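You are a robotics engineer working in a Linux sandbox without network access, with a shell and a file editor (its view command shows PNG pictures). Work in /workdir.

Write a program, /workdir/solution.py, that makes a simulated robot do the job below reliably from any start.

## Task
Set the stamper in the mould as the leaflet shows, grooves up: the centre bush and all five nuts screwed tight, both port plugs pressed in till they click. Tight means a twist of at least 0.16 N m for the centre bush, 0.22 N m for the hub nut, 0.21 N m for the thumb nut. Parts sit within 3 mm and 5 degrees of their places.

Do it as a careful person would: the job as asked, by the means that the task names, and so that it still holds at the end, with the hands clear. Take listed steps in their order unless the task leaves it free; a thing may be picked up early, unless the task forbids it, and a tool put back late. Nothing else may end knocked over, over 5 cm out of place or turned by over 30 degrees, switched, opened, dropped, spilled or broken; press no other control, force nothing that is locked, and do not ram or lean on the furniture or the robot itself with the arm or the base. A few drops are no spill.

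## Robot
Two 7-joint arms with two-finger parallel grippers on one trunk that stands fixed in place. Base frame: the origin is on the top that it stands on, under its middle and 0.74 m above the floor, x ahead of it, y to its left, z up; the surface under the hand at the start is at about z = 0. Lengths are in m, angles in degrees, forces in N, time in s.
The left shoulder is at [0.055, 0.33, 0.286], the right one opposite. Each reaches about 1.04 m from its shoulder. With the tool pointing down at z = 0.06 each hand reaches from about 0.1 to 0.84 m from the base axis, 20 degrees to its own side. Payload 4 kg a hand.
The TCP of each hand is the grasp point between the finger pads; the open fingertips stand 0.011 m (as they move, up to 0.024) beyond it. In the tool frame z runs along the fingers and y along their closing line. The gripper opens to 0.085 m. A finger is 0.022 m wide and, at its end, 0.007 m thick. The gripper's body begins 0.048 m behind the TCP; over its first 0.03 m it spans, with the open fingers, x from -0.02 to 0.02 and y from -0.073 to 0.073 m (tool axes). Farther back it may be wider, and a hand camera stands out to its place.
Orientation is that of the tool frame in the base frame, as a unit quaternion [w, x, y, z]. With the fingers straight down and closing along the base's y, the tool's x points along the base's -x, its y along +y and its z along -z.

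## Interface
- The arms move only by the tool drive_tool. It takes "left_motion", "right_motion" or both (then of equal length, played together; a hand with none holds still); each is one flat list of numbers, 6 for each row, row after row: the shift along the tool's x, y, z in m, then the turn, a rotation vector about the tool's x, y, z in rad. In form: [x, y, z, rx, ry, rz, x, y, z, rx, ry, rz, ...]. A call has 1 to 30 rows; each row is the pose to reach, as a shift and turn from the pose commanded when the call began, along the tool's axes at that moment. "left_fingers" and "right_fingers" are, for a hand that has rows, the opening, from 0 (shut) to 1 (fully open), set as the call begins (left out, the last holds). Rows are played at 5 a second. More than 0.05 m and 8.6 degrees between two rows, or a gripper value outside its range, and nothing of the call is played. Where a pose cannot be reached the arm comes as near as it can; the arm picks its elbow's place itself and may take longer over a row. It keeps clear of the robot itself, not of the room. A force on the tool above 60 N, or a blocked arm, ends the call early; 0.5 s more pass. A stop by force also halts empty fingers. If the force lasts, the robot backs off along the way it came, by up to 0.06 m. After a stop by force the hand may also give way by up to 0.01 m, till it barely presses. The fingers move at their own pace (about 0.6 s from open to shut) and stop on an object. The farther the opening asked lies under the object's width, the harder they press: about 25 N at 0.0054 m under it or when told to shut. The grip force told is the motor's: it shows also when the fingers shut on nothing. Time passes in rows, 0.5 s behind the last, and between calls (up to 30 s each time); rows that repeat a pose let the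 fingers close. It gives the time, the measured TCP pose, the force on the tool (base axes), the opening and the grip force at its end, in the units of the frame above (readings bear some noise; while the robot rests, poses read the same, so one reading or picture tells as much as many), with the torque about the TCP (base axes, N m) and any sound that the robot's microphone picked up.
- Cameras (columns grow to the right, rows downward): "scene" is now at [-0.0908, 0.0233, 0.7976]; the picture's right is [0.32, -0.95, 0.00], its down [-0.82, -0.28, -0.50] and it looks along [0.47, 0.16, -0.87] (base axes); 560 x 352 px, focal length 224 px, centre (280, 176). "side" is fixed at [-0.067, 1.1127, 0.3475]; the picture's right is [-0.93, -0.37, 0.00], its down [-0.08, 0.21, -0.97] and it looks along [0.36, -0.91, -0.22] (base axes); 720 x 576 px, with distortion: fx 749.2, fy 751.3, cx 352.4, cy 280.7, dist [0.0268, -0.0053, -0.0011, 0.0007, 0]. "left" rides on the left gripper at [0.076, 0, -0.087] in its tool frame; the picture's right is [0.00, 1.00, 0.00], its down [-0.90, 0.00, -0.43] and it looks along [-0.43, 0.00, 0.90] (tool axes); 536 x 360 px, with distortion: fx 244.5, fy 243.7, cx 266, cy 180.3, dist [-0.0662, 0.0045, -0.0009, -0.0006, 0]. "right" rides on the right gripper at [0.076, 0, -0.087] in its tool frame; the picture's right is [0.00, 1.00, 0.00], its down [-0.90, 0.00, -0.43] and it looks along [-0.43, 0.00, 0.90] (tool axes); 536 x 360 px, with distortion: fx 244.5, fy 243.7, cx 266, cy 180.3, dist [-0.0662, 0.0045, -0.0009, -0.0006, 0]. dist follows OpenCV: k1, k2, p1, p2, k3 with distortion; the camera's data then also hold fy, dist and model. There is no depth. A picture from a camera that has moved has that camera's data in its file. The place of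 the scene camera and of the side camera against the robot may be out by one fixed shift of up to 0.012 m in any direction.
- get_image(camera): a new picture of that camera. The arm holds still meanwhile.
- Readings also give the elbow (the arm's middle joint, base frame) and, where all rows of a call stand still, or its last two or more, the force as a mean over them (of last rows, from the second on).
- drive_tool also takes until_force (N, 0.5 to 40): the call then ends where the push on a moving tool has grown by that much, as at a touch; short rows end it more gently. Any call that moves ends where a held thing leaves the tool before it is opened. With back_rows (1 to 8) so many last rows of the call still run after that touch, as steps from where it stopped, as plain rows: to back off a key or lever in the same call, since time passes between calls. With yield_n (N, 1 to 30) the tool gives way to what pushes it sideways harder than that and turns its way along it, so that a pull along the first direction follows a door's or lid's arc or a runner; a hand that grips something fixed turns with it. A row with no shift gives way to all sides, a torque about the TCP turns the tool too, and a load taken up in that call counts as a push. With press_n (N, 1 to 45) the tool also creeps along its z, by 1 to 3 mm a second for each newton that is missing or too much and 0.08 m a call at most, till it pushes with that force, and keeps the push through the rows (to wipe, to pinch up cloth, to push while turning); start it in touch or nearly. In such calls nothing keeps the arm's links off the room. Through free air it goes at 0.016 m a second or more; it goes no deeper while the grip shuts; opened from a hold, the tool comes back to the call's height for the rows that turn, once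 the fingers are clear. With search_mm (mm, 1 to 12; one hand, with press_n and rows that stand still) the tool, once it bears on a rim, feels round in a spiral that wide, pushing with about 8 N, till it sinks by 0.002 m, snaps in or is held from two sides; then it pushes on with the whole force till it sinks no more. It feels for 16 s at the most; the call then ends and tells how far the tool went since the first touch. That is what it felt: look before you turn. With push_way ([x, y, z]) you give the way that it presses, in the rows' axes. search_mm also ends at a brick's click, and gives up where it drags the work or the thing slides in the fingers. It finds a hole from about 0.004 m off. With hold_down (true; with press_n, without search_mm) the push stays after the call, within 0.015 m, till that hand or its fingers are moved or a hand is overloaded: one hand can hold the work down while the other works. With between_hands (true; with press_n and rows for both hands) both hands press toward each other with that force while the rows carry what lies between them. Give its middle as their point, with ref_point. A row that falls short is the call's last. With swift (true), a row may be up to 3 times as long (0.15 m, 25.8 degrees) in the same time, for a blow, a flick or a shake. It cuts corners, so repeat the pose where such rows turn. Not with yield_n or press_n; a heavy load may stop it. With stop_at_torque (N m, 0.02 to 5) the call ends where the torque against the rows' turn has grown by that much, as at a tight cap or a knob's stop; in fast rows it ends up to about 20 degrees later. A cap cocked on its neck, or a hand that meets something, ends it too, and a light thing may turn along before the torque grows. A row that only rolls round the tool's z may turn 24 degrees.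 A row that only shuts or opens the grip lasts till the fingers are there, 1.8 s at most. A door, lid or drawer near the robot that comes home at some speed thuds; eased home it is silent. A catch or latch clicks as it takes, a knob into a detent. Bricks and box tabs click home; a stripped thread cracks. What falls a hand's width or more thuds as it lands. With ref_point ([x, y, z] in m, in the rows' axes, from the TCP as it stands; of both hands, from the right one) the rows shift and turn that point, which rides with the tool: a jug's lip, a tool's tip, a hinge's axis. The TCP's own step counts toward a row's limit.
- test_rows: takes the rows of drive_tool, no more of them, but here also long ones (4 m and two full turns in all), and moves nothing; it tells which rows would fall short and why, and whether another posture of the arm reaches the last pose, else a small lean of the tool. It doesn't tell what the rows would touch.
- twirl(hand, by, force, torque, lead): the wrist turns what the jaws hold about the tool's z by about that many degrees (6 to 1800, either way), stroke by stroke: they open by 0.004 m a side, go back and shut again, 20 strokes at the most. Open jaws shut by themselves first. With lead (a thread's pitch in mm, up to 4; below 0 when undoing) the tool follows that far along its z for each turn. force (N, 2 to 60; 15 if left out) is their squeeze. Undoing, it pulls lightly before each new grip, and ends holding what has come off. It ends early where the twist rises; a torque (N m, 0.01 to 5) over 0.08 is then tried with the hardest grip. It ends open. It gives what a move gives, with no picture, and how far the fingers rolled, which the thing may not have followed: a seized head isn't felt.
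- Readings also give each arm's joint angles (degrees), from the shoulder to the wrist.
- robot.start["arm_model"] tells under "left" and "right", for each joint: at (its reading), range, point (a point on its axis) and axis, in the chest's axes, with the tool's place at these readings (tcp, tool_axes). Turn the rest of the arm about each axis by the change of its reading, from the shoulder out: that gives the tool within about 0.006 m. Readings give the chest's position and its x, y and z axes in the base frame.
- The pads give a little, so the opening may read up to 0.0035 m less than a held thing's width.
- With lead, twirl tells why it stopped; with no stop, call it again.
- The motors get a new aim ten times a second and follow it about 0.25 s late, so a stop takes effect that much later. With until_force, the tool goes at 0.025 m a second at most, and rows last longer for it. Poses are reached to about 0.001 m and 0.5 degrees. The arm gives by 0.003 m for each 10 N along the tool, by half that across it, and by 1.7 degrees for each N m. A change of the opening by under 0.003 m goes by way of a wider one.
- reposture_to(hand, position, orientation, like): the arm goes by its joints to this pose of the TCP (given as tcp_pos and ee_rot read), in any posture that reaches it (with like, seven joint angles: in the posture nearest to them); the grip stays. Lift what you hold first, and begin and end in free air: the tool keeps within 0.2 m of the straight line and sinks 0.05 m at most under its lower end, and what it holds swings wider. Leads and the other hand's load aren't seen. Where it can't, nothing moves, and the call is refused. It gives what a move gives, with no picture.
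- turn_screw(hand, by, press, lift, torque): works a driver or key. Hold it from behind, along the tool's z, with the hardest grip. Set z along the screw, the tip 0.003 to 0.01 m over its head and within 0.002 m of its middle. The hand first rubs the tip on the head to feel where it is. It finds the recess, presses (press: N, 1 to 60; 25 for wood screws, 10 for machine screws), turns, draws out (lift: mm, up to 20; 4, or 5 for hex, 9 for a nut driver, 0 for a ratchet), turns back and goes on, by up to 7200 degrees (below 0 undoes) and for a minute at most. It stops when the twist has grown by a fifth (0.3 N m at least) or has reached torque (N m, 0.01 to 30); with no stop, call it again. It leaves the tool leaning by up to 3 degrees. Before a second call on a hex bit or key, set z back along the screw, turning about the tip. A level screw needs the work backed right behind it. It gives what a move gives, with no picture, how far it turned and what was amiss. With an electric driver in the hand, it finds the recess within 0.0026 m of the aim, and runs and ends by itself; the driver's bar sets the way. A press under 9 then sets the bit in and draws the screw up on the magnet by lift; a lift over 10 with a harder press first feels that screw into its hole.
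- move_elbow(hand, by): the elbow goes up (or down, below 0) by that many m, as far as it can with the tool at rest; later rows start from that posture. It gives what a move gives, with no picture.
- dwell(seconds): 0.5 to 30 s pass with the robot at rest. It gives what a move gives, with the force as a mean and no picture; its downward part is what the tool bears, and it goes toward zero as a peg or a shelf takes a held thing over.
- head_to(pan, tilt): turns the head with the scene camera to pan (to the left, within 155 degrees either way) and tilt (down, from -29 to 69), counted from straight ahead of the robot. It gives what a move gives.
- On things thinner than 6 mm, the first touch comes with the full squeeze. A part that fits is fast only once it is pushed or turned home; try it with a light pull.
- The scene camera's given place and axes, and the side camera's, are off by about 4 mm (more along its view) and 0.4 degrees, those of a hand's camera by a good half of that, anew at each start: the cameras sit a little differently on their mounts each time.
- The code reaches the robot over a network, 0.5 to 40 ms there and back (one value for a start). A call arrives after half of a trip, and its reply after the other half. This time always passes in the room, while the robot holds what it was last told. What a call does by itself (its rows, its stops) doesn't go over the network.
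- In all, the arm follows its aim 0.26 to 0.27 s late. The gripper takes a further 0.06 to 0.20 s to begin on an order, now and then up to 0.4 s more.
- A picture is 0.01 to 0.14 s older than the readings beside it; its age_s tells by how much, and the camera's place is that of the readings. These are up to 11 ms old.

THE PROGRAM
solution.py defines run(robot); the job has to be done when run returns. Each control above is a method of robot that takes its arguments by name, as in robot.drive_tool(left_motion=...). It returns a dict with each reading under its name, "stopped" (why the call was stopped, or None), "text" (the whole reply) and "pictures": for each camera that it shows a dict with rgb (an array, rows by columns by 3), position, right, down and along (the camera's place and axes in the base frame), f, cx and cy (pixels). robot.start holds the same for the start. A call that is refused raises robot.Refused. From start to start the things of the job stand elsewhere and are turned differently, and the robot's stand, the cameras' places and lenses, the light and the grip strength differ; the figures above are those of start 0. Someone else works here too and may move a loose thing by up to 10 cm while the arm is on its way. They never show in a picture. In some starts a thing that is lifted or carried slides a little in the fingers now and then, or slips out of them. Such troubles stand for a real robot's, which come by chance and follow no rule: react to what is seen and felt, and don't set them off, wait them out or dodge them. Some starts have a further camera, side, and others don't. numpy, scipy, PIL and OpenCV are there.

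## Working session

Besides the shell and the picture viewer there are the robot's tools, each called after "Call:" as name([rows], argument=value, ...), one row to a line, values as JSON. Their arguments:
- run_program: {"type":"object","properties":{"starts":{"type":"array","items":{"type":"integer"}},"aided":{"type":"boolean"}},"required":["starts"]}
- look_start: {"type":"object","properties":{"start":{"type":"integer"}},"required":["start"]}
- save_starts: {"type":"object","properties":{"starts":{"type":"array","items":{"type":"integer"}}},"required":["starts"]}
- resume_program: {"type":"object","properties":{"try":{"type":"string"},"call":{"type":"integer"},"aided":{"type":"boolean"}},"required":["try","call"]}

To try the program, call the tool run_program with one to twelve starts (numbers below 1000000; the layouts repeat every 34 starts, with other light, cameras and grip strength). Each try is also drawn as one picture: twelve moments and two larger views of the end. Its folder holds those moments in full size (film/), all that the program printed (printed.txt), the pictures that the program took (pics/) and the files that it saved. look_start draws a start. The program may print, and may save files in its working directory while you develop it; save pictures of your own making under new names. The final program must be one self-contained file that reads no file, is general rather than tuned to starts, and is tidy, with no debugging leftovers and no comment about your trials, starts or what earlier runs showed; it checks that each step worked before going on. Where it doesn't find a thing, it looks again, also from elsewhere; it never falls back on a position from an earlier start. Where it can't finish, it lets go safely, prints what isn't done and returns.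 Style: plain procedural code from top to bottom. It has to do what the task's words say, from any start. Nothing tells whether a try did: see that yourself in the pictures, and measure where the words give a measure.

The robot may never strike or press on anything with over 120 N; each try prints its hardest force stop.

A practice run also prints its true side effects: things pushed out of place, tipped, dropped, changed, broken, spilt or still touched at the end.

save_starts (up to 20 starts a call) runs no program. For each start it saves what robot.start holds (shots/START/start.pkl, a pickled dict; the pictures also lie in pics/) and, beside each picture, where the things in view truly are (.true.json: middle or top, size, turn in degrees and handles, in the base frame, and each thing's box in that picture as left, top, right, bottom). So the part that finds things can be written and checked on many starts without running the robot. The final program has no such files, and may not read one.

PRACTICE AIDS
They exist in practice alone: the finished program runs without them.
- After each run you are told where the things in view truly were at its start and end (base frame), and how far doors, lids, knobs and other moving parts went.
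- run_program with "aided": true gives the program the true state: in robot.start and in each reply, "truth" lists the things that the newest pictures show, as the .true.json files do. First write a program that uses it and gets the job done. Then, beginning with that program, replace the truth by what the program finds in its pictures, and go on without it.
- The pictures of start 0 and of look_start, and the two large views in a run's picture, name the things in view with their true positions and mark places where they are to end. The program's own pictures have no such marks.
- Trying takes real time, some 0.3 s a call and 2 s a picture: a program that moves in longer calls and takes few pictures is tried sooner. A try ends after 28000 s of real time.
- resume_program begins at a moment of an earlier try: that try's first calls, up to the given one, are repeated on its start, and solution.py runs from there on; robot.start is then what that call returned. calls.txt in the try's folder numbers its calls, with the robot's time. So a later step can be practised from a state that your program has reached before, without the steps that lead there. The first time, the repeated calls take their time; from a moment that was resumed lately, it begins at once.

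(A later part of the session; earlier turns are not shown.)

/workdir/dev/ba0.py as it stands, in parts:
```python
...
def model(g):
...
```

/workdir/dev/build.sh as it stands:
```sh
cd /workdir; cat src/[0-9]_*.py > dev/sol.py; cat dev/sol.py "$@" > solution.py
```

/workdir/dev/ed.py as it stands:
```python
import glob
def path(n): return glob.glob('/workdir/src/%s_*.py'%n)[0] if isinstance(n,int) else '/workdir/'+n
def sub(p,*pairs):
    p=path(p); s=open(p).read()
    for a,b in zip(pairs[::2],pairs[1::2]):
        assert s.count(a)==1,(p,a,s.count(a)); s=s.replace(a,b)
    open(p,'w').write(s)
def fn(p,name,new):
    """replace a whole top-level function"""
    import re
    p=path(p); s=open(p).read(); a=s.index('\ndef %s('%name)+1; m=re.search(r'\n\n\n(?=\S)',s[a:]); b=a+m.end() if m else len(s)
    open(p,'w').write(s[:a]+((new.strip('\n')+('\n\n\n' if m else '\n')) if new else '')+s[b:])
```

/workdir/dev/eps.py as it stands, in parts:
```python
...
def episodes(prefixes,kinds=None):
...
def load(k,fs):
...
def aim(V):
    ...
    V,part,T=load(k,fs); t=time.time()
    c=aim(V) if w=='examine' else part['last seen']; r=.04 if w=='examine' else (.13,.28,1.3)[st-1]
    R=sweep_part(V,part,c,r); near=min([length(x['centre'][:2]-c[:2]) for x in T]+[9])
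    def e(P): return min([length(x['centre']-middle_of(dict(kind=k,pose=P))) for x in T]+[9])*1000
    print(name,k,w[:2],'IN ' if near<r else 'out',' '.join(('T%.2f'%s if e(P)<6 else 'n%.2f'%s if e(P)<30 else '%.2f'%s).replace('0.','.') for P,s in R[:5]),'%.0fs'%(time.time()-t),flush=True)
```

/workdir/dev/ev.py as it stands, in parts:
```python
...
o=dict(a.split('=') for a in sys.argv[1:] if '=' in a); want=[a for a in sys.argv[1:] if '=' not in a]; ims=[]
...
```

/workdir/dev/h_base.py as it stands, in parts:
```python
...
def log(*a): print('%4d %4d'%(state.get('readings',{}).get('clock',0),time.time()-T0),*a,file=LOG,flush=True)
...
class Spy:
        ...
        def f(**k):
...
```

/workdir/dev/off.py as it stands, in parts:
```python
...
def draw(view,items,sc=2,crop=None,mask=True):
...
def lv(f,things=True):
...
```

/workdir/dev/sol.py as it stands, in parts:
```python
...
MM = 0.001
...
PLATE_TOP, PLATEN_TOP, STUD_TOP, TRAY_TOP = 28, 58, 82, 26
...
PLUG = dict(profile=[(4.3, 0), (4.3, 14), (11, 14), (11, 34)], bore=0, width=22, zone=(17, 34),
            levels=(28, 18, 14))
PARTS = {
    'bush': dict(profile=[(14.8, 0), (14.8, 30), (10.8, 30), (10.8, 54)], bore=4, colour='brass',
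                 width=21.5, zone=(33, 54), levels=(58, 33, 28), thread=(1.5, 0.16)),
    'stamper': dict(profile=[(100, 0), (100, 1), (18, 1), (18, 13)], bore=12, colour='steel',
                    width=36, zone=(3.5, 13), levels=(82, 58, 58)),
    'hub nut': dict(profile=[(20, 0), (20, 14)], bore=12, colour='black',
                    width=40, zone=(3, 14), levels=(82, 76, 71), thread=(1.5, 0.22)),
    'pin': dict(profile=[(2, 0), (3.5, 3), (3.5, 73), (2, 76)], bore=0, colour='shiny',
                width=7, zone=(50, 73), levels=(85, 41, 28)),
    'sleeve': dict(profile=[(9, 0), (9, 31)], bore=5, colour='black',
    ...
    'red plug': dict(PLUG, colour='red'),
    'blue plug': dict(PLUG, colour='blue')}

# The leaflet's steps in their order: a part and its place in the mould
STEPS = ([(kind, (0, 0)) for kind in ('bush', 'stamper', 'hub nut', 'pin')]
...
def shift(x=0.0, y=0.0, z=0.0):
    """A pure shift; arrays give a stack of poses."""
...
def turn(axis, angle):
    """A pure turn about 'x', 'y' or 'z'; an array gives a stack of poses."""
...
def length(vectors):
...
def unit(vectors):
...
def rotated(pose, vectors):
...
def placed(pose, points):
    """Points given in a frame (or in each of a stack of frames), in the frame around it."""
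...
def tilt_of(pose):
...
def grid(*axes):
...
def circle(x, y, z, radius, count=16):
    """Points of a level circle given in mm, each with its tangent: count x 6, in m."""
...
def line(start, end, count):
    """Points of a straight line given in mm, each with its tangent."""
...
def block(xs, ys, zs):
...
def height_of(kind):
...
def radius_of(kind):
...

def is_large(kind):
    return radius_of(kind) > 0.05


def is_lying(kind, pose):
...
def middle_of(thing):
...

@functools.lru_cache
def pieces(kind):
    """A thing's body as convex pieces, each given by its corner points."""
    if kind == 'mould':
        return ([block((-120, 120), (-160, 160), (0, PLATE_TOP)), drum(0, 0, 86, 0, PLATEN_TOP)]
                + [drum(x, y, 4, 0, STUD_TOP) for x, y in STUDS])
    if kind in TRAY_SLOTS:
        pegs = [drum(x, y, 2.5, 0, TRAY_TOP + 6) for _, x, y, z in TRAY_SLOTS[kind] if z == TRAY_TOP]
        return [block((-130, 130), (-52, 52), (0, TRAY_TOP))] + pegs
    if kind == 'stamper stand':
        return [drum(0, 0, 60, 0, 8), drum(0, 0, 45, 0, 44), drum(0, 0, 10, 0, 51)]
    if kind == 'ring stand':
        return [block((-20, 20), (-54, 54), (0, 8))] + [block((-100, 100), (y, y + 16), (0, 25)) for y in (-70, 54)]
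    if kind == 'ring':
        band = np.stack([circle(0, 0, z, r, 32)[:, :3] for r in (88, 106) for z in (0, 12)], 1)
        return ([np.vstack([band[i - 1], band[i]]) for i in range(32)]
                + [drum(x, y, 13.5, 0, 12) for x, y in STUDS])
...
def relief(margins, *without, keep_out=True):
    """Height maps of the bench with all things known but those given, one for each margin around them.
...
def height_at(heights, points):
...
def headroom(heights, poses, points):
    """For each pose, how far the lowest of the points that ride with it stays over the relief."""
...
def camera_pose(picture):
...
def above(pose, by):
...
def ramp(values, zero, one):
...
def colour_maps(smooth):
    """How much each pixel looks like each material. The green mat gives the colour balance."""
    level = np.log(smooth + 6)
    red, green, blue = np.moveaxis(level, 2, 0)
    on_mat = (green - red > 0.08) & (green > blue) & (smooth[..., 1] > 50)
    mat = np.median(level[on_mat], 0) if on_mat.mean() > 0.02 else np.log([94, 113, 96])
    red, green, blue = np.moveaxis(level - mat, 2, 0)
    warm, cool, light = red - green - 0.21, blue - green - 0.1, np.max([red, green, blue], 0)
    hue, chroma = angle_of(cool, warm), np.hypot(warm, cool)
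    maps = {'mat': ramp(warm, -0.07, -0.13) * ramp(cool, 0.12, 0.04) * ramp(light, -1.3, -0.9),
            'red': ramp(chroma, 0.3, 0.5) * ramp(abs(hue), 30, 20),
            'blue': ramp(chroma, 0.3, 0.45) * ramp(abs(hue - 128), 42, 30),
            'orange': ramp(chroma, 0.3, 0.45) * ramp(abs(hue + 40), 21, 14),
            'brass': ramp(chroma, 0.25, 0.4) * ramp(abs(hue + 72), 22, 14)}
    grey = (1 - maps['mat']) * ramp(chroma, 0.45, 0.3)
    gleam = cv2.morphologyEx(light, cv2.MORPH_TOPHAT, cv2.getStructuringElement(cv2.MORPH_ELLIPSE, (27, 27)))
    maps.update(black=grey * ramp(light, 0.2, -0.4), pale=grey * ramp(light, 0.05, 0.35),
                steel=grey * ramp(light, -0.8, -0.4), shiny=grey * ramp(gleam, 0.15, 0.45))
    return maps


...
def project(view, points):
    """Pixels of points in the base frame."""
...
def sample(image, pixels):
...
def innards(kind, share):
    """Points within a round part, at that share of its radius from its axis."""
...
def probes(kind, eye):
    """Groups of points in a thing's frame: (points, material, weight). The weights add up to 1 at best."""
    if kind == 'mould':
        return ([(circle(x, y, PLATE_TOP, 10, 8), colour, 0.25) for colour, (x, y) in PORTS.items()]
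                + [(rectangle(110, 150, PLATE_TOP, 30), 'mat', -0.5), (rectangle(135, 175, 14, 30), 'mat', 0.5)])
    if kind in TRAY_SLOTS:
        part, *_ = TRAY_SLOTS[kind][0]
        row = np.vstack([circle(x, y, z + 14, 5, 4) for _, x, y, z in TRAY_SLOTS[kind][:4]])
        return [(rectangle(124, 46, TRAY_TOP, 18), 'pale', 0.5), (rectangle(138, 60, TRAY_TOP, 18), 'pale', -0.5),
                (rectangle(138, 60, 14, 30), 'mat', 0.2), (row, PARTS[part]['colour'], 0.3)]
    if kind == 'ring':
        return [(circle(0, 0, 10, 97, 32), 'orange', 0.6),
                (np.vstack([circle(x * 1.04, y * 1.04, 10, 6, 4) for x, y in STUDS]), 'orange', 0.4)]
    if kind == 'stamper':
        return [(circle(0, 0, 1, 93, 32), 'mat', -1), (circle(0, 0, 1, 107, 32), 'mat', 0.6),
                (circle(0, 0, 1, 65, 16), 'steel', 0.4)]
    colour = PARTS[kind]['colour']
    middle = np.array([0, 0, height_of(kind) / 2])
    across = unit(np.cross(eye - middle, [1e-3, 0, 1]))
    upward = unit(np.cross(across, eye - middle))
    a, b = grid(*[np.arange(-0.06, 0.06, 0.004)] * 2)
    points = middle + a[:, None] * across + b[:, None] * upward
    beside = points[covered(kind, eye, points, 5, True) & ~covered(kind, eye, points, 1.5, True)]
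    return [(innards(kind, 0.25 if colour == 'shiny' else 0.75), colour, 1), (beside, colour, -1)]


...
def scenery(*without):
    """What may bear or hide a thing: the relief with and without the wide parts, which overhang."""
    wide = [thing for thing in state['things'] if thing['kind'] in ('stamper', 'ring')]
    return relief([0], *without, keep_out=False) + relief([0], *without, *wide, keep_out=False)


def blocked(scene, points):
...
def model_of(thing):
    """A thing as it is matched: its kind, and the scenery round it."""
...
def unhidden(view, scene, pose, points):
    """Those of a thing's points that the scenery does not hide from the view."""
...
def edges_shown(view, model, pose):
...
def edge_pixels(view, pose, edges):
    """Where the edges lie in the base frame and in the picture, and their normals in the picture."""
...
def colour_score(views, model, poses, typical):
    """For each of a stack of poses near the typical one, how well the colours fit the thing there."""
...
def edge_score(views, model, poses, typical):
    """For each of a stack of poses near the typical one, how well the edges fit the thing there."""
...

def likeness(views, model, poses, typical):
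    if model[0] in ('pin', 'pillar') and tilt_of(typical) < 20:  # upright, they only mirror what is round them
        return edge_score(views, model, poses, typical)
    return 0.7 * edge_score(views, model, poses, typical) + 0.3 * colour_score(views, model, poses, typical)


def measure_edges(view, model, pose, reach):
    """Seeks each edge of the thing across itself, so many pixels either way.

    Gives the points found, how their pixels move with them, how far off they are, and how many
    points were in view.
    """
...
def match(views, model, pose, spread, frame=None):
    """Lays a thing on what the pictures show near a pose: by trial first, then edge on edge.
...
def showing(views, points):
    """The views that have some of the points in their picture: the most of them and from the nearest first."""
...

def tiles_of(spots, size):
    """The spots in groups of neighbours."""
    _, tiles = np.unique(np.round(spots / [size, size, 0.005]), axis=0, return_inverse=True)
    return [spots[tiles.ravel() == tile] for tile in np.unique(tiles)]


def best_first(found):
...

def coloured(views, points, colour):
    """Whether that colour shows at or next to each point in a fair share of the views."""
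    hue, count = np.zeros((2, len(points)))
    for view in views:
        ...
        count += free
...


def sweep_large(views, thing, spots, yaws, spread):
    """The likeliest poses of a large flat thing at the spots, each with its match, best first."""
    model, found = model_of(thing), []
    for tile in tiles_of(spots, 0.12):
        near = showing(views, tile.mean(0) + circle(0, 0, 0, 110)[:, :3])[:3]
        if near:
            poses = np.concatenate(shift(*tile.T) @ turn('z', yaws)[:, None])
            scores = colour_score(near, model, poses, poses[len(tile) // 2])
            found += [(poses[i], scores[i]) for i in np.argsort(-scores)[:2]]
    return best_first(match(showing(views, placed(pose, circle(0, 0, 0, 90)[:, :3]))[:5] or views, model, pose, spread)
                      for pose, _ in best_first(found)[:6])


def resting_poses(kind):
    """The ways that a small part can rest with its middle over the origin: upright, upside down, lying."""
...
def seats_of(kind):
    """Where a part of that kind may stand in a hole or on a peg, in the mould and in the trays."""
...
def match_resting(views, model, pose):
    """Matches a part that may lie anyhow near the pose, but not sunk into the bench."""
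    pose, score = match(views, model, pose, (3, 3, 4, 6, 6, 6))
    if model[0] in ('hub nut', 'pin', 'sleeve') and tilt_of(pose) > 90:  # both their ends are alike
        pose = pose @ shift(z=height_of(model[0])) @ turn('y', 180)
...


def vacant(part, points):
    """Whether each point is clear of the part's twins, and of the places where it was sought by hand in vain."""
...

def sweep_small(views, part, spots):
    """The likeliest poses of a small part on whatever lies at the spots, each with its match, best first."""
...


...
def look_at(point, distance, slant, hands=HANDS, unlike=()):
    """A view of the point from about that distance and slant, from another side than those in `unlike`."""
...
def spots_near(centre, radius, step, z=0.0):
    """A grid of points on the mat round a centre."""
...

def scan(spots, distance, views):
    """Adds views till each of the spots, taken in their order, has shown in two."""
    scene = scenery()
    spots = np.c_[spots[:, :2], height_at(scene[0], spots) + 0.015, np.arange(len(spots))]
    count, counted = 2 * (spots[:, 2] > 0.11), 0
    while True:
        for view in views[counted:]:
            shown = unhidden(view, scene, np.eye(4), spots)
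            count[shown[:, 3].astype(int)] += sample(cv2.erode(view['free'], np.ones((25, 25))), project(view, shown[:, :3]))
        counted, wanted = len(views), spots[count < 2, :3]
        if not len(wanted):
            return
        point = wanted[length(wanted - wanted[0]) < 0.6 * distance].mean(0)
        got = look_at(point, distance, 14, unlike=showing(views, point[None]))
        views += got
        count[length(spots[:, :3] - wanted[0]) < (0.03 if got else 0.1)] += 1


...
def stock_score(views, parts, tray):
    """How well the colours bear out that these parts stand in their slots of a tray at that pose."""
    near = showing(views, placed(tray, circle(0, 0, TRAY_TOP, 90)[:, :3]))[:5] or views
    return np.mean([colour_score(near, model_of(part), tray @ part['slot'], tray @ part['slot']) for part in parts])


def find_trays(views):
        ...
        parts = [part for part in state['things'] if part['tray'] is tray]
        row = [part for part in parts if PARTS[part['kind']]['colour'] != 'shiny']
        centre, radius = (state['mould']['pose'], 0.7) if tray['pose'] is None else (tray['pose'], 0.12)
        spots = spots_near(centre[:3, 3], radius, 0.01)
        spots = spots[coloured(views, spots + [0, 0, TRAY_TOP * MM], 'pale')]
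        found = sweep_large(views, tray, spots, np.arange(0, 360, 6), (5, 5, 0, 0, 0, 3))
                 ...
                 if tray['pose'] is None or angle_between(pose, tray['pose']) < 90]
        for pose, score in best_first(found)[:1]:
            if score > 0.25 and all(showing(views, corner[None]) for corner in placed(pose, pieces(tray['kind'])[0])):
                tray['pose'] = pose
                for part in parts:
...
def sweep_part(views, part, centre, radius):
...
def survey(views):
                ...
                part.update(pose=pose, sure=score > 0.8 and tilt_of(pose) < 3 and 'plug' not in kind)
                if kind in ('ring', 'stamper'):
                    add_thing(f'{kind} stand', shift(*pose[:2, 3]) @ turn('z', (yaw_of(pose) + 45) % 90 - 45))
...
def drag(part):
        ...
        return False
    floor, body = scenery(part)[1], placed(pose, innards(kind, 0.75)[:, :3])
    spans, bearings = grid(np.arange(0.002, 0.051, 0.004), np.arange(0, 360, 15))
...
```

View /tmp/m.png

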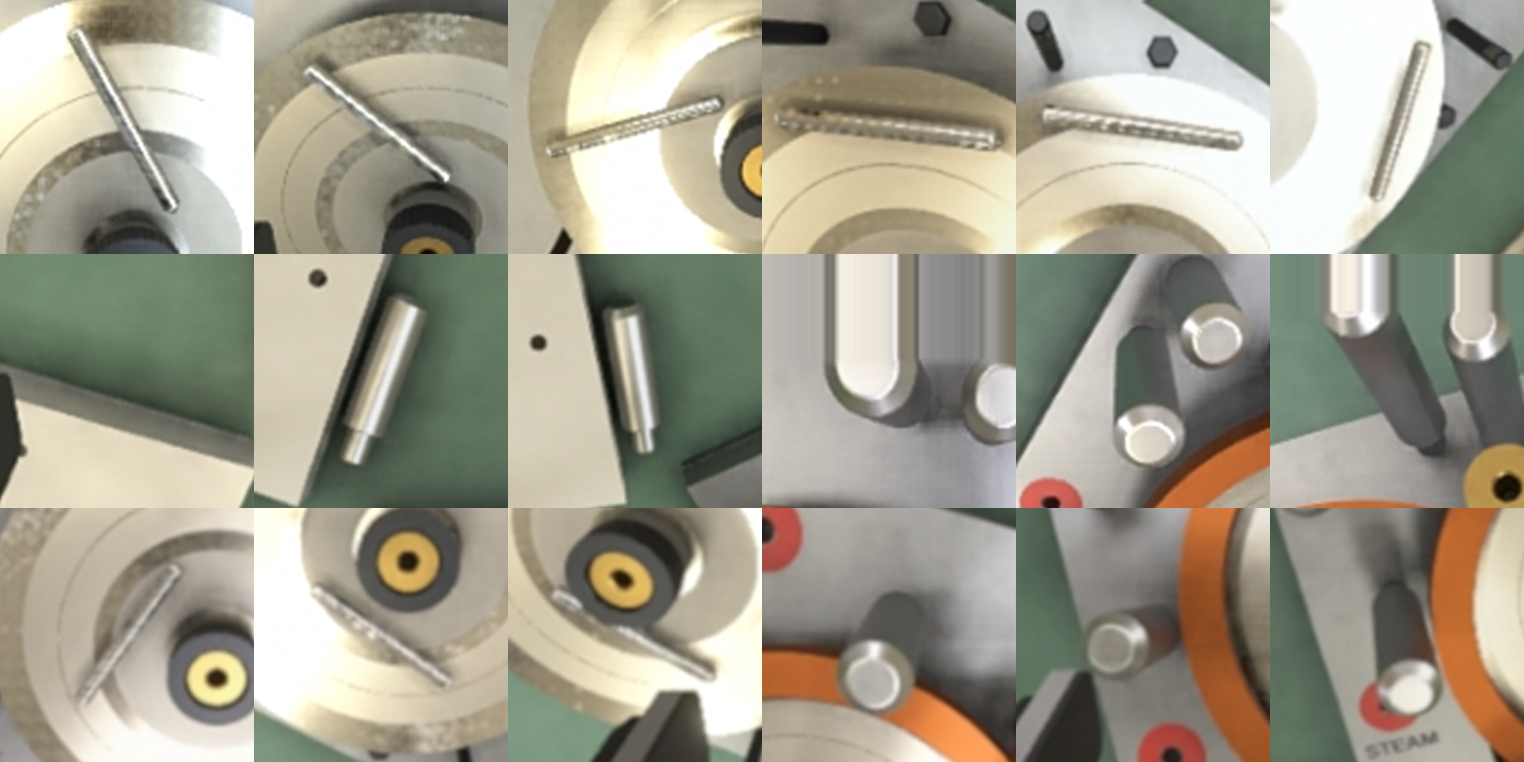

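```bash
cd /workdir/dev && cat > t9.py <<'E'
from eps import *
def es(V,model,P,E):
    t=c=0
    for v in V:
        e=unhidden(v,model[1],P,E(v)); 
        if not len(e): continue
        _,px,n=edge_pixels(v,P,e); f=sample(v['free'],px); t+=((sample(v['edges'],px)*(n@[1,-1j])**2).real*f).sum(); c+=f.sum()
    return t/(c+6)
def feats(V,model,P):
    k=model[0]; I=innards(k,.7).copy(); I[:,3:]=[0,0,1]; h=height_of(k)
    a=I*[1,1,.3,1,1,1]
    return 'lik %.2f edge %.2f col %.2f grain %.2f beyond %.2f %.2f'%(likeness(V,model,P,P),edge_score(V,model,P,P),colour_score(V,model,P,P),es(V,model,P,lambda v:I),es(V,model,P,lambda v:a+[0,0,h+.003,0,0,0]),es(V,model,P,lambda v:a-[0,0,.3*h+.003,0,0,0]))
cnt={}
for name,k,w,fs,st in episodes(['022_','021_start15'],['pin','pillar']):
    if st>1 and name!='022:16:950': continue
    V,part,T=load(k,fs); model=model_of(part); c=aim(V) if w=='examine' else part['last seen']
    T=[t for t in T if length((t['centre']-c)[:2])<(.04 if w=='examine' else .28) and 20<t['tilt']<160]
    if T:
        p=np.array(T[0]['centre']); near=showing(V,p[None])[:4]
        if not near: continue
        Ps=[shift(*p)@turn('z',y)@turn('y',T[0]['tilt'])@shift(z=-height_of(k)/2) for y in range(0,360,4)]
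        P,s=match_resting(near,model,max(Ps,key=lambda P:edge_score(near,model,shift(*grid([-.001,0,.001],[-.001,0,.001]))@P,P).max()))
        print('T',k,w[:2],name,'z%d'%(p[2]*1000),'%.2f'%s,feats(near,model,P),flush=True)
    elif w=='examine':
        key=name.split(':')[1],k
        if cnt.get(key,0)>=3: continue
        R=sweep_part(V,part,c,.04)
        if R and R[0][1]>.45 and tilt_of(R[0][0])>20: cnt[key]=cnt.get(key,0)+1; print('F',k,w[:2],name,'%.2f'%R[0][1],feats(V,model,R[0][0]),flush=True)
E
python3 t9.py | sort | sed 's/0\././g'
```

```text
F pillar ex 022:16:1059 .46 lik .38 edge .16 col .88 grain .16 beyond .01 .18
F pillar ex 022:16:1076 .52 lik .41 edge .20 col .90 grain .18 beyond .22 .01
F pillar ex 022:16:1111 .49 lik .38 edge .20 col .79 grain .24 beyond -.12 .19
F pillar ex 022:18:1039 .46 lik .36 edge .16 col .83 grain .20 beyond .18 -.02
F pillar ex 022:18:1053 .59 lik .47 edge .26 col .96 grain .19 beyond .27 -.02
F pillar ex 022:18:1073 .48 lik .40 edge .24 col .77 grain .15 beyond -.04 .14
F pin ex 022:10:343 .49 lik .31 edge .29 col .35 grain .13 beyond .10 .08
F pin ex 022:10:364 .46 lik .32 edge .32 col .32 grain .16 beyond .13 .10
F pin ex 022:10:380 .52 lik .33 edge .31 col .38 grain .10 beyond .14 .05
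F pin ex 022:12:333 .53 lik .39 edge .30 col .60 grain .11 beyond .20 .07
F pin ex 022:12:348 .52 lik .37 edge .32 col .51 grain .09 beyond .09 .08
F pin ex 022:12:364 .53 lik .34 edge .31 col .43 grain .11 beyond .12 .08
F pin ex 022:16:328 .54 lik .35 edge .31 col .42 grain .14 beyond .06 .14
F pin ex 022:16:343 .48 lik .33 edge .33 col .32 grain .12 beyond .16 .05
F pin ex 022:21:313 .47 lik .32 edge .30 col .38 grain .14 beyond .08 .12
F pin ex 022:21:343 .46 lik .32 edge .27 col .45 grain .17 beyond .08 .08
F pin ex 022:21:357 .51 lik .32 edge .30 col .38 grain .15 beyond .07 .14
T pillar ex 021:15:512 z11 .73 lik .55 edge .38 col .94 grain .42 beyond -.06 -.02
T pillar ex 021:15:628 z11 .68 lik .53 edge .34 col .98 grain .42 beyond -.10 -.00
T pillar ex 022:12:1244 z11 .82 lik .63 edge .48 col .98 grain .48 beyond .03 -.06
T pillar ex 022:13:652 z11 .77 lik .60 edge .44 col .98 grain .50 beyond -.12 -.18
T pillar ex 022:13:777 z11 .73 lik .56 edge .37 col .98 grain .53 beyond -.14 -.13
T pillar ex 022:16:852 z11 .66 lik .50 edge .35 col .86 grain .40 beyond .16 -.03
T pillar ex 022:18:807 z11 .76 lik .59 edge .42 col .99 grain .49 beyond -.03 -.05
T pillar sc 021:15:503 z11 .70 lik .52 edge .32 col .98 grain .45 beyond -.11 -.01
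T pillar sc 021:15:540 z11 .77 lik .59 edge .42 col 1.00 grain .30 beyond -.14 -.01
T pillar sc 022:12:1232 z11 .67 lik .52 edge .36 col .88 grain .35 beyond .16 -.07
T pillar sc 022:13:642 z11 .72 lik .53 edge .34 col .97 grain .46 beyond -.19 -.21
T pillar sc 022:13:699 z11 .66 lik .52 edge .39 col .83 grain .31 beyond -.09 -.04
T pillar sc 022:16:843 z11 .71 lik .54 edge .38 col .92 grain .54 beyond .12 -.02
T pillar sc 022:16:950 z11 .34 lik .32 edge .24 col .49 grain .46 beyond .20 .02
T pillar sc 022:18:798 z11 .66 lik .53 edge .36 col .93 grain .51 beyond .08 .00
T pin ex 022:13:294 z4 .58 lik .44 edge .26 col .87 grain .43 beyond -.01 .00
T pin ex 022:16:357 z63 .60 lik .43 edge .47 col .34 grain .35 beyond -.08 .04
T pin ex 022:18:350 z4 .62 lik .49 edge .33 col .85 grain .37 beyond -.02 -.04
T pin sc 021:15:252 z18 .59 lik .42 edge .24 col .86 grain .49 beyond -.02 -.07
T pin sc 022:10:333 z63 .53 lik .32 edge .31 col .33 grain .42 beyond -.04 .28
T pin sc 022:12:323 z4 .62 lik .44 edge .37 col .63 grain .37 beyond -.06 .00
T pin sc 022:13:285 z4 .63 lik .46 edge .28 col .88 grain .45 beyond .01 .05
T pin sc 022:16:318 z63 .53 lik .32 edge .41 col .10 grain .34 beyond .05 .11
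T pin sc 022:18:341 z4 .66 lik .51 edge .37 col .83 grain .46 beyond -.03 .07
T pin sc 022:21:304 z63 .38 lik .21 edge .31 col -.03 grain .34 beyond .02 -.05
T pin sc 022:21:447 z63 .55 lik .40 edge .38 col .46 grain .41 beyond -.02 -.07
```

```bash
cd /workdir && python3 - <<'E'
import sys; sys.path.insert(0,'dev')
from ed import *
sub(1,"colour='shiny',\n                width=7","colour='steel',\n                width=7","colour='shiny',\n                   width=22","colour='steel',\n                   width=22",
"""    'blue plug': dict(PLUG, colour='blue')}
""","""    'blue plug': dict(PLUG, colour='blue')}
RODS, WIDE = ('pin', 'pillar'), ('stamper', 'ring')
""")
fn(1,'is_large','')
import glob,re
for f in glob.glob('src/*.py'):
    s=open(f).read()
    s=re.sub(r"not is_large\((\w+(?:\['kind'\])?)\)",r"\1 not in WIDE",s); s=re.sub(r"is_large\((\w+(?:\['kind'\])?)\)",r"\1 in WIDE",s)
    s=s.replace(" in ('stamper', 'ring')"," in WIDE").replace(" in ('ring', 'stamper'):"," in WIDE:").replace(" in ('pin', 'pillar')"," in RODS")
    open(f,'w').write(s)
sub(4,"PARTS[part['kind']]['colour'] != 'shiny']","part['kind'] not in RODS]")
sub(3,", shiny=grey * ramp(gleam, 0.15, 0.45))",")","""    gleam = cv2.morphologyEx(light, cv2.MORPH_TOPHAT, cv2.getStructuringElement(cv2.MORPH_ELLIPSE, (27, 27)))
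""","","innards(kind, 0.25 if colour == 'shiny' else 0.75)","innards(kind)")
fn(3,'innards','''
@functools.lru_cache
def innards(kind):
    """Points well within a round part."""
    profile = PARTS[kind]['profile']
    return np.vstack([circle(0, 0, z, 0.75 * r0, 6)[:, :3] for (r0, z0), (_, z1) in zip(profile, profile[1:])
                      for z in np.arange(z0 + 2, z1 - 1, max(4, (z1 - z0) / 9))])


def streaks(kind):
    """Lengthwise streaks within a rod, as points with tangents, and the same past both its ends."""
    within = np.c_[innards(kind), np.tile([0, 0, 1], (len(innards(kind)), 1))]
    past, half = within.copy(), height_of(kind) / 2
    past[:, 2] = half + 0.6 * (within[:, 2] - half) + np.sign(within[:, 2] - half) * (half + 0.003)
    return within, past
''')
sub(5,"innards(kind, 0.75)[:, :3]","innards(kind)")
fn(3,'unhidden','''
def in_sight(view, scene, points):
    """Whether the scenery leaves the line of sight to each point clear."""
    rays = points[:, None] + unit(view['pose'][:3, 3] - points)[:, None] * np.arange(0.003, 0.12, 0.004)[:, None]
    return ~blocked(scene, rays).any(1)


def unhidden(view, scene, pose, points):
    return points[in_sight(view, scene, placed(pose, points[:, :3]))]
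''')
fn(3,'edge_score','''
def edge_score(views, model, poses, typical, lines=None):
    """For each of a stack of poses near the typical one, how well the thing's edges, or other lines, show there."""
    total = count = 0
    for view in views:
        edges = edges_shown(view, model, typical) if lines is None else unhidden(view, model[1], typical, lines)
        _, pixels, normals = edge_pixels(view, poses, edges)
        free = sample(view['free'], pixels)
        total += ((sample(view['edges'], pixels) * (normals @ [1, -1j]) ** 2).real * free).sum(-1)
        count += free.sum(-1)
    return total / (count + 6)
''')
fn(3,'likeness','''
def likeness(views, model, poses, typical):
    """Polished steel has no colour of its own; lying, it shows streaks that run its length and no farther."""
    kind, edges = model[0], edge_score(views, model, poses, typical)
    if kind not in RODS:
        return 0.7 * edges + 0.3 * colour_score(views, model, poses, typical)
    if not is_lying(kind, typical):
        return edges
    within, past = [edge_score(views, model, poses, typical, lines) for lines in streaks(kind)]
    return 0.7 * edges + 0.8 * within - 0.6 * np.maximum(past, 0)
''')
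fn(3,'coloured','''
def shows(view, scene, points, margin=0):
    """Whether each point shows in the view, by so many pixels within its free field."""
    shown = sample(cv2.erode(view['free'], np.ones((2 * margin + 1,) * 2)), project(view, points)) > 0
    shown[shown] = in_sight(view, scene, points[shown])
    return shown


def coloured(views, scene, points, colour):
    """Whether that colour is at or next to each point in a fair share of the views that show it."""
    hue = count = 0
    for view in views:
        shown = shows(view, scene, points)
        hue += shown * sample(cv2.dilate(view['maps'][colour], np.ones((7, 7))), project(view, points))
        count += shown
    return hue > 0.5 * np.maximum(count, 1.6)


def grain_at(views, scene, points, blur):
    """At each point a complex number: how well the edges round it run one way, at twice that way's yaw."""
    grain = count = 0
    for view in views:
        shown, pixels = shows(view, scene, points), project(view, points)
        real, imaginary = [sample(cv2.GaussianBlur(edges, (0, 0), blur), pixels)
                           for edges in (view['edges'].real, view['edges'].imag)]
        ahead = unit(project(view, points + [MM, 0, 0]) - pixels) @ [1, 1j]
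        grain -= shown * (real - 1j * imaginary) * ahead ** 2
        count += shown
    return grain / np.maximum(count, 1.3)
''')
fn(3,'showing','''
def showing(views, scene, points):
    """The views that show some of the points: the most of them and from the nearest first."""
    worth = [(shows(view, scene, points) / length(points - view['pose'][:3, 3])).sum() for view in views]
    return [views[i] for i in np.argsort(worth)[::-1] if worth[i] > 0]
''')
fn(3,'sweep_large','''
def sweep_large(views, thing, spots, yaws, spread):
    """The likeliest poses of a large flat thing at the spots, each with its match, best first."""
    model, found = model_of(thing), []
    for tile in tiles_of(spots, 0.12):
        near = showing(views, model[1], spots[tile].mean(0) + circle(0, 0, 30, 110)[:, :3])
        if near:
            poses = np.concatenate(shift(*spots[tile].T) @ turn('z', yaws)[:, None])
            scores = colour_score(near[:3], model, poses, poses[len(tile) // 2])
            found += [(poses[i], scores[i], near[:5]) for i in np.argsort(-scores)[:2]]
    return best_first(match(near, model, pose, spread) for pose, _, near in best_first(found)[:6])
''')
fn(3,'tiles_of','''
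def tiles_of(spots, size, sorts=0):
    """The spots' indices in groups of neighbours of one level and one sort."""
    keys = np.c_[spots / [size, size, 0.005], np.broadcast_to(sorts, len(spots))]
    tiles = np.unique(np.round(keys), axis=0, return_inverse=True)[1].ravel()
    return [np.flatnonzero(tiles == tile) for tile in np.unique(tiles)]
''')
fn(3,'laid_on','''
def laid_on(heights, kind, spots, yaws):
    """Poses of a part that lies that way with its middle over each spot, sloping so as to lie lowest on the relief."""
    radii, levels = np.multiply(PARTS[kind]['profile'], MM).T
    along = np.linspace(0, height_of(kind), 16)
    keel = np.c_[np.interp(along, levels, radii), 0 * along, along]
    slopes = turn('y', np.arange(45, 136, 5)) @ shift(z=-height_of(kind) / 2)
    poses = (shift(*spots.T[:2]) @ turn('z', yaws))[:, None] @ slopes
    lifts = -headroom(heights, poses, keel)
    best = np.arange(len(spots)), np.argmin(lifts + 0.003 * abs(slopes[:, 2, 2]), 1)
    return above(poses[best], lifts[best])
''')
fn(3,'sweep_small','''
def likely_poses(views, model, heights, spots):
    """Stacks of like poses in which a small part may rest on the relief at the spots, going by colour or grain."""
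    kind, scene = model
    spots = np.c_[spots[:, :2], height_at(heights, spots)]
    levels = min(radius_of(kind), height_of(kind) / 2) + np.arange(0, 0.25 * height_of(kind), 0.007)
    if kind not in RODS:
        spots = spots[np.any([coloured(views, scene, spots + [0, 0, z], PARTS[kind]['colour']) for z in levels], 0)]
        for tile in tiles_of(spots, 0.04):
            yield list(shift(*spots[tile].T) @ resting_poses(kind)[:2, None]) + [
                laid_on(heights, kind, spots[tile], yaw) for yaw in range(0, 180 if kind in TWO_WAY else 360, 20)]
        return
    for tile in tiles_of(spots, 0.06):
        yield [shift(*spots[tile].T)]
    grains = np.array([grain_at(views, scene, spots + [0, 0, z], 1.5 + 300 * radius_of(kind)) for z in levels])
    grain = np.take_along_axis(grains, abs(grains).argmax(0)[None], 0)[0]
    spots, yaws = spots[abs(grain) > 0.25], np.angle(grain[abs(grain) > 0.25], deg=True) / 2
    for tile in tiles_of(spots, 0.06, yaws / 30):
        yield [laid_on(heights, kind, spots[tile], yaws[tile] + way) for way in (0, 180)[kind in TWO_WAY:]]


def sweep_small(views, part, spots):
    """The likeliest poses of a small part on whatever lies at the spots, each with its match, best first."""
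    model = kind, (top, floor) = model_of(part)
    spots, found = spots[vacant(part, spots)], []
    for heights, area in ((floor, spots), (top, spots[height_at(top, spots) > height_at(floor, spots)])):
        for stacks in likely_poses(views, model, heights, area):
            near = showing(views, model[1], placed(stacks[0], [0, 0, height_of(kind) / 2])[:, 0])[:4] or views[:1]
            scores = np.array([likeness(near, model, poses, poses[len(poses) // 2]) for poses in stacks])
            found += [(stacks[i][scores[i].argmax()], scores[i].max()) for i in np.argsort(-scores.max(1))[:3]]
    seats = [seat for seat in seats_of(kind) if (length(spots[:, :2] - seat[:2, 3]) < 0.004).any()]
    return best_first(match_resting(showing(views, model[1], placed(pose, innards(kind)))[:4] or views, model, pose)
                      for pose in [pose for pose, _ in best_first(found)[:10]] + seats)
''')
sub(1,"RODS, WIDE = ('pin', 'pillar'), ('stamper', 'ring')\n","RODS, WIDE = ('pin', 'pillar'), ('stamper', 'ring')\nTWO_WAY = ('hub nut', 'pin', 'sleeve')  # both their ends are alike\n")
sub(3,"if model[0] in ('hub nut', 'pin', 'sleeve') and tilt_of(pose) > 90:  # both their ends are alike","if model[0] in TWO_WAY and tilt_of(pose) > 90:")
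fn(4,'scan','''
def scan(spots, distance, views):
    """Adds views till each of the spots, taken in their order, has shown in two."""
    scene = scenery()
    spots = np.c_[spots[:, :2], height_at(scene[0], spots) + 0.012]
    count, counted = 2 * (spots[:, 2] > 0.11), 0
    while True:
        count += sum(shows(view, scene, spots, 12) for view in views[counted:])
        counted, wanted = len(views), spots[count < 2]
        if not len(wanted):
            return
        point = wanted[length(wanted - wanted[0]) < 0.6 * distance].mean(0)
        got = look_at(point, distance, 14, unlike=showing(views, scene, point[None]))
        views += got
        count[length(spots - wanted[0]) < (0.03 if got else 0.1)] += 1
''')
sub(4,"showing(views, placed(tray, circle(0, 0, TRAY_TOP, 90)[:, :3]))","showing(views, scenery(), placed(tray, circle(0, 0, TRAY_TOP, 90)[:, :3]))",
"coloured(views, spots + [0, 0, TRAY_TOP * MM], 'pale')","coloured(views, scene, spots + [0, 0, TRAY_TOP * MM], 'pale')",
"        spots = spots_near(centre[:3, 3], radius, 0.01)\n","        spots, scene = spots_near(centre[:3, 3], radius, 0.01), scenery(tray, *parts)\n",
"all(showing(views, corner[None]) for corner in placed(pose, pieces(tray['kind'])[0]))","all(showing(views, scene, corner[None]) for corner in corners)",
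"""        for pose, score in best_first(found)[:1]:
            if score > 0.25""","""        for pose, score in best_first(found)[:1]:
            corners = placed(pose, block((-130, 130), (-52, 52), TRAY_TOP))
            if score > 0.25""")
sub('dev/ev.py',"showing(V,p[None])","showing(V,scenery(),p[None])")
E
sh dev/build.sh; cd dev; python3 - <<'E'
import sys; sys.path.insert(0,'/workdir/dev')
from ed import *
sub('dev/eps.py',"    R=sweep_part(V,part,c,r); near=min([length(x['centre'][:2]-c[:2]) for x in T]+[9])","    near=min([length(x['centre'][:2]-c[:2]) for x in T]+[9])\n    if st>int(o.get('st',2)) and w=='scan' or near>r and j//2%int(o.get('skip',1)): continue\n    R=sweep_part(V,part,c,r)","R[:5]","R[:int(o.get('n',5))]")
E
./E 022_ 021_start15 k=pin,pillar w=s | cut -c5-; ./E 022_ 021_start15 k=pin,pillar w=e n=1 > /tmp/ex.txt; for k in pin pillar; do for w in IN out; do echo $k $w $(grep " $k ex $w" /tmp/ex.txt | awk '{print $5}' | sort -r | head -22); done; done
```

```text
15:252 pin sc IN  T.75 T.72 .60 .59 .58 2s
15:503 pillar sc IN  T.76 .49 .47 .39 .29 4s
15:540 pillar sc out .47 .39 .39 .38 .36 4s
15:582 pillar sc IN  T.79 T.78 T.64 .54 .50 11s
10:333 pin sc IN  T.72 T.72 .55 .54 .47 3s
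12:1232 pillar sc out T.66 T.64 n.64 .51 n.42 3s
12:323 pin sc out .65 .54 .49 .43 .43 2s
13:285 pin sc IN  T.77 T.72 .58 .57 .57 2s
13:642 pillar sc IN  T.80 T.79 n.51 .50 n.48 4s
13:699 pillar sc out .57 .52 .41 .37 .35 4s
13:755 pillar sc IN  T.78 T.70 T.53 .49 n.48 10s
16:1101 pillar sc out .46 .39 .37 .36 .34 3s
16:1189 pillar sc out .53 .51 .48 .47 .47 1s
16:318 pin sc IN  T.78 T.76 .69 .53 .48 3s
16:843 pillar sc IN  T.84 T.79 T.60 n.56 n.47 4s
16:896 pillar sc IN  T.73 .44 .40 .40 .39 3s
16:950 pillar sc IN  T.54 .54 .47 .45 .40 9s
18:1121 pillar sc out .41 .37 .37 .32 .29 2s
18:1164 pillar sc out .38 .38 .37 .36 .32 3s
18:341 pin sc IN  T.84 T.79 .70 .69 .67 2s
18:798 pillar sc out n.65 n.63 .55 .44 .44 4s
18:880 pillar sc IN  T.86 .54 .46 .41 .40 4s
18:935 pillar sc IN  T.87 .48 .40 .39 .39 11s
21:304 pin sc IN  T.73 n.66 T.66 T.64 .48 3s
21:447 pin sc out .66 .65 .59 .56 .49 2s
21:942 pillar sc IN  T.77 .44 .42 .41 .41 5s
21:963 pillar sc IN  T.74 .57 .54 .53 .51 10s
pin IN T.81 T.75 T.68
pin out n.74 T.70 .63 .62 .62 .60 .59 .58 .58 .57 .55 .55 .51 .51 .49 .49 .48 .47 .47 .47 .46 .46
pillar IN T.88 T.88 T.85 T.84 T.83 T.81 T.80 T.73 T.73
pillar out 0s .54 .51 .49 .49 .48 .47 .47 .45 .44 .42 .40 .40 .40 .39 .39 .37 .37 .37 .37 .37 .36
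```

```bash
cd /workdir/dev && cat > t10.py <<'E'
from eps import *
ims=[]; last=None; out=[]
for name,k,w,fs,st in episodes(['022_','021_start15'],['pin']):
    run=name.split(':')[:2]
    if run!=last:
        last=run; F=sorted(glob.glob('/workdir/runs/%s_start%s/v*.pkl'%tuple(run))); O=[]; n=0
        err={}
        for f in F:
            d=pickle.load(open(f,'rb')); err[d['hand']]=d['err']
        for f in F:
            v=lv(f,False)
            if v['d']['tag']=='pin': break
            if 'look_at' in v['d']['by'] and not v['d']['tag']: v['pose']=camera_pose(v['picture'])@err[v['d']['hand']]; O.append(v)
    n+=1
    if n>5: continue
    V,part,T=load(k,fs); model=model_of(part); c=aim(V) if w=='examine' else part['last seen']; seen=[]
    for P,s in sweep_part(V,part,c,.04 if w=='examine' else .13):
        m=middle_of(dict(kind=k,pose=P)); e=length(m-T[0]['centre'])*1000
        if s<.58 or any(length(m-q)<.03 for q in seen): continue
        seen.append(m); near=showing(V,model[1],placed(P,innards(k)))[:4]; old=showing(O,model[1],placed(P,innards(k)))[:4]
        side=[]
        for sg in (1,-1):
            t=cn=0
            for v in near:
                E=edges_shown(v,model,P); E=E[(abs(E[:,5])>.9)&(sg*rotated(P,E[:,:3]*[1,1,0])@np.cross(P[:3,2],[0,0,1])>0)]; t+=edge_score([v],model,P,P,E)*(len(E)+6); cn+=len(E)
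            side.append(t/(cn+3))
        out.append(('T' if e<8 else 'F')+' %s %s s%.2f z%.0f lik %.2f old %.2f flanks %.2f %.2f in %.2f past %.2f'%(name[4:],w[:2],s,m[2]*1000,likeness(near,model,P,P),likeness(old,model,P,P),*sorted(side),*[edge_score(near,model,P,P,l) for l in streaks(k)]))
        if e>=8: ims+=[draw(v,[(k,P)],1.5,(project(v,m[None])[0],60),False) for v in near[:2]]
print('\n'.join(sorted(out,key=lambda l:l[0])).replace('0.','.')); tile(ims[:24],8)
E
python3 t10.py
```

```text
F 15:252 sc s.60 z6 lik .44 old .30 flanks .00 .50 in .36 past -.04
F 15:252 sc s.59 z33 lik .45 old .12 flanks .35 .35 in .36 past -.01
F 10:395 ex s.62 z7 lik .41 old .00 flanks .00 .67 in .27 past .22
F 12:323 sc s.65 z36 lik .47 old .04 flanks .30 .41 in .38 past .09
F 13:285 sc s.58 z22 lik .46 old .39 flanks .31 .52 in .40 past .04
F 16:318 sc s.69 z9 lik .00 old .40 flanks .00 .00 in .00 past .00
F 18:341 sc s.70 z32 lik .57 old .09 flanks .45 .48 in .50 past -.00
F 18:341 sc s.61 z4 lik .41 old .52 flanks .00 .45 in .45 past .07
F 18:341 sc s.60 z5 lik .45 old .33 flanks .43 .53 in .46 past .17
F 18:350 ex s.68 z7 lik .46 old .44 flanks .00 .77 in .24 past .04
T 15:252 sc s.75 z20 lik .57 old -.25 flanks .05 .63 in .49 past -.03
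T 10:333 sc s.72 z61 lik .53 old -.01 flanks .46 .46 in .42 past .06
T 13:285 sc s.77 z6 lik .61 old -.01 flanks .12 .70 in .52 past .01
T 13:294 ex s.75 z4 lik .60 old -.01 flanks .20 .59 in .51 past -.01
T 16:318 sc s.78 z61 lik .59 old .19 flanks .37 .68 in .44 past .04
T 16:328 ex s.74 z64 lik .54 old .21 flanks .51 .60 in .38 past .03
T 16:343 ex s.70 z59 lik .52 old .22 flanks .40 .45 in .42 past .03
T 16:357 ex s.81 z64 lik .63 old .15 flanks .57 .65 in .36 past -.01
T 18:341 sc s.84 z1 lik .62 old -.03 flanks .44 .74 in .46 past .02
T 18:350 ex s.68 z4 lik .46 old -.01 flanks .14 .72 in .32 past -.03
T 21:304 sc s.73 z58 lik .56 old -.03 flanks .39 .53 in .40 past -.03
```

View /tmp/m.png

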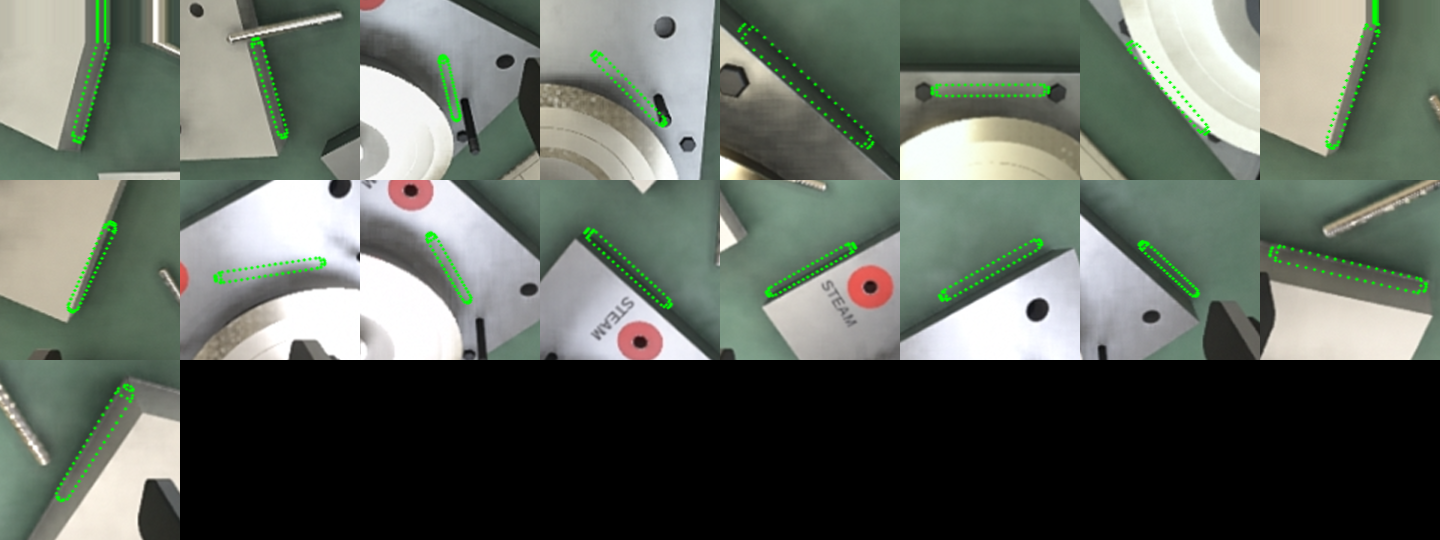

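```bash
cd /workdir/dev && python3 - <<'E'
import sys; sys.path.insert(0,'/workdir/dev')
from ed import *
s=open('t10.py').read(); a=s.index("        side=[]"); b=s.index("        if e>=8:")
s=s[:a]+'''        G=[]
        for size in (7,11):
            g=[]
            for v in near:
                L=np.log(v['smooth'].mean(2)+6); th=cv2.dilate(cv2.morphologyEx(L,cv2.MORPH_TOPHAT,np.ones((size,size))),np.ones((3,3))); A=placed(P,line((0,0,4),(0,0,72),18)[:,:3]); A=A[shows(v,model[1],A)]; g+=list(sample(th,project(v,A)))
            G.append('%.2f/%.2f'%(np.median(g+[0]),ramp(np.array(g),.04,.16).sum()/(len(g)+3)))
        out.append(('T' if e<8 else 'F')+' %s %s s%.2f z%.0f '%(name[4:],w[:2],s,m[2]*1000)+' '.join(G))
'''+s[b:]
open('t10.py','w').write(s.replace('s<.58','s<.54'))
E
python3 t10.py
```

```text
F 15:252 sc s.60 z6 .01/.01 .01/.03
F 15:252 sc s.59 z33 .00/.26 .01/.37
F 15:261 ex s.58 z7 .00/.00 .01/.00
F 10:333 sc s.55 z29 .00/.00 .00/.01
F 10:395 ex s.62 z7 .00/.00 .00/.00
F 12:323 sc s.65 z36 .00/.00 .02/.08
F 13:285 sc s.58 z22 .00/.00 .00/.00
F 13:285 sc s.57 z27 .00/.00 .00/.04
F 13:285 sc s.57 z31 .00/.00 .01/.01
F 16:318 sc s.69 z9 .00/.00 .00/.00
F 18:341 sc s.70 z32 .00/.00 .00/.00
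F 18:341 sc s.61 z4 .00/.00 .00/.00
F 18:341 sc s.60 z5 .00/.00 .00/.00
F 18:341 sc s.56 z34 .00/.02 .00/.02
F 18:350 ex s.68 z7 .00/.00 .00/.00
T 15:252 sc s.75 z20 .77/.95 .81/.95
T 10:333 sc s.72 z61 .37/.88 .38/.89
T 13:285 sc s.77 z6 .64/.96 .67/.96
T 13:294 ex s.75 z4 .41/.92 .55/.95
T 16:318 sc s.78 z61 .10/.51 .20/.69
T 16:328 ex s.74 z64 .32/.85 .37/.87
T 16:343 ex s.70 z59 .14/.58 .23/.67
T 16:357 ex s.81 z64 .44/.92 .51/.93
T 18:341 sc s.84 z1 .50/.90 .52/.90
T 18:350 ex s.68 z4 .33/.94 .51/.95
T 21:304 sc s.73 z58 .09/.48 .15/.54
```

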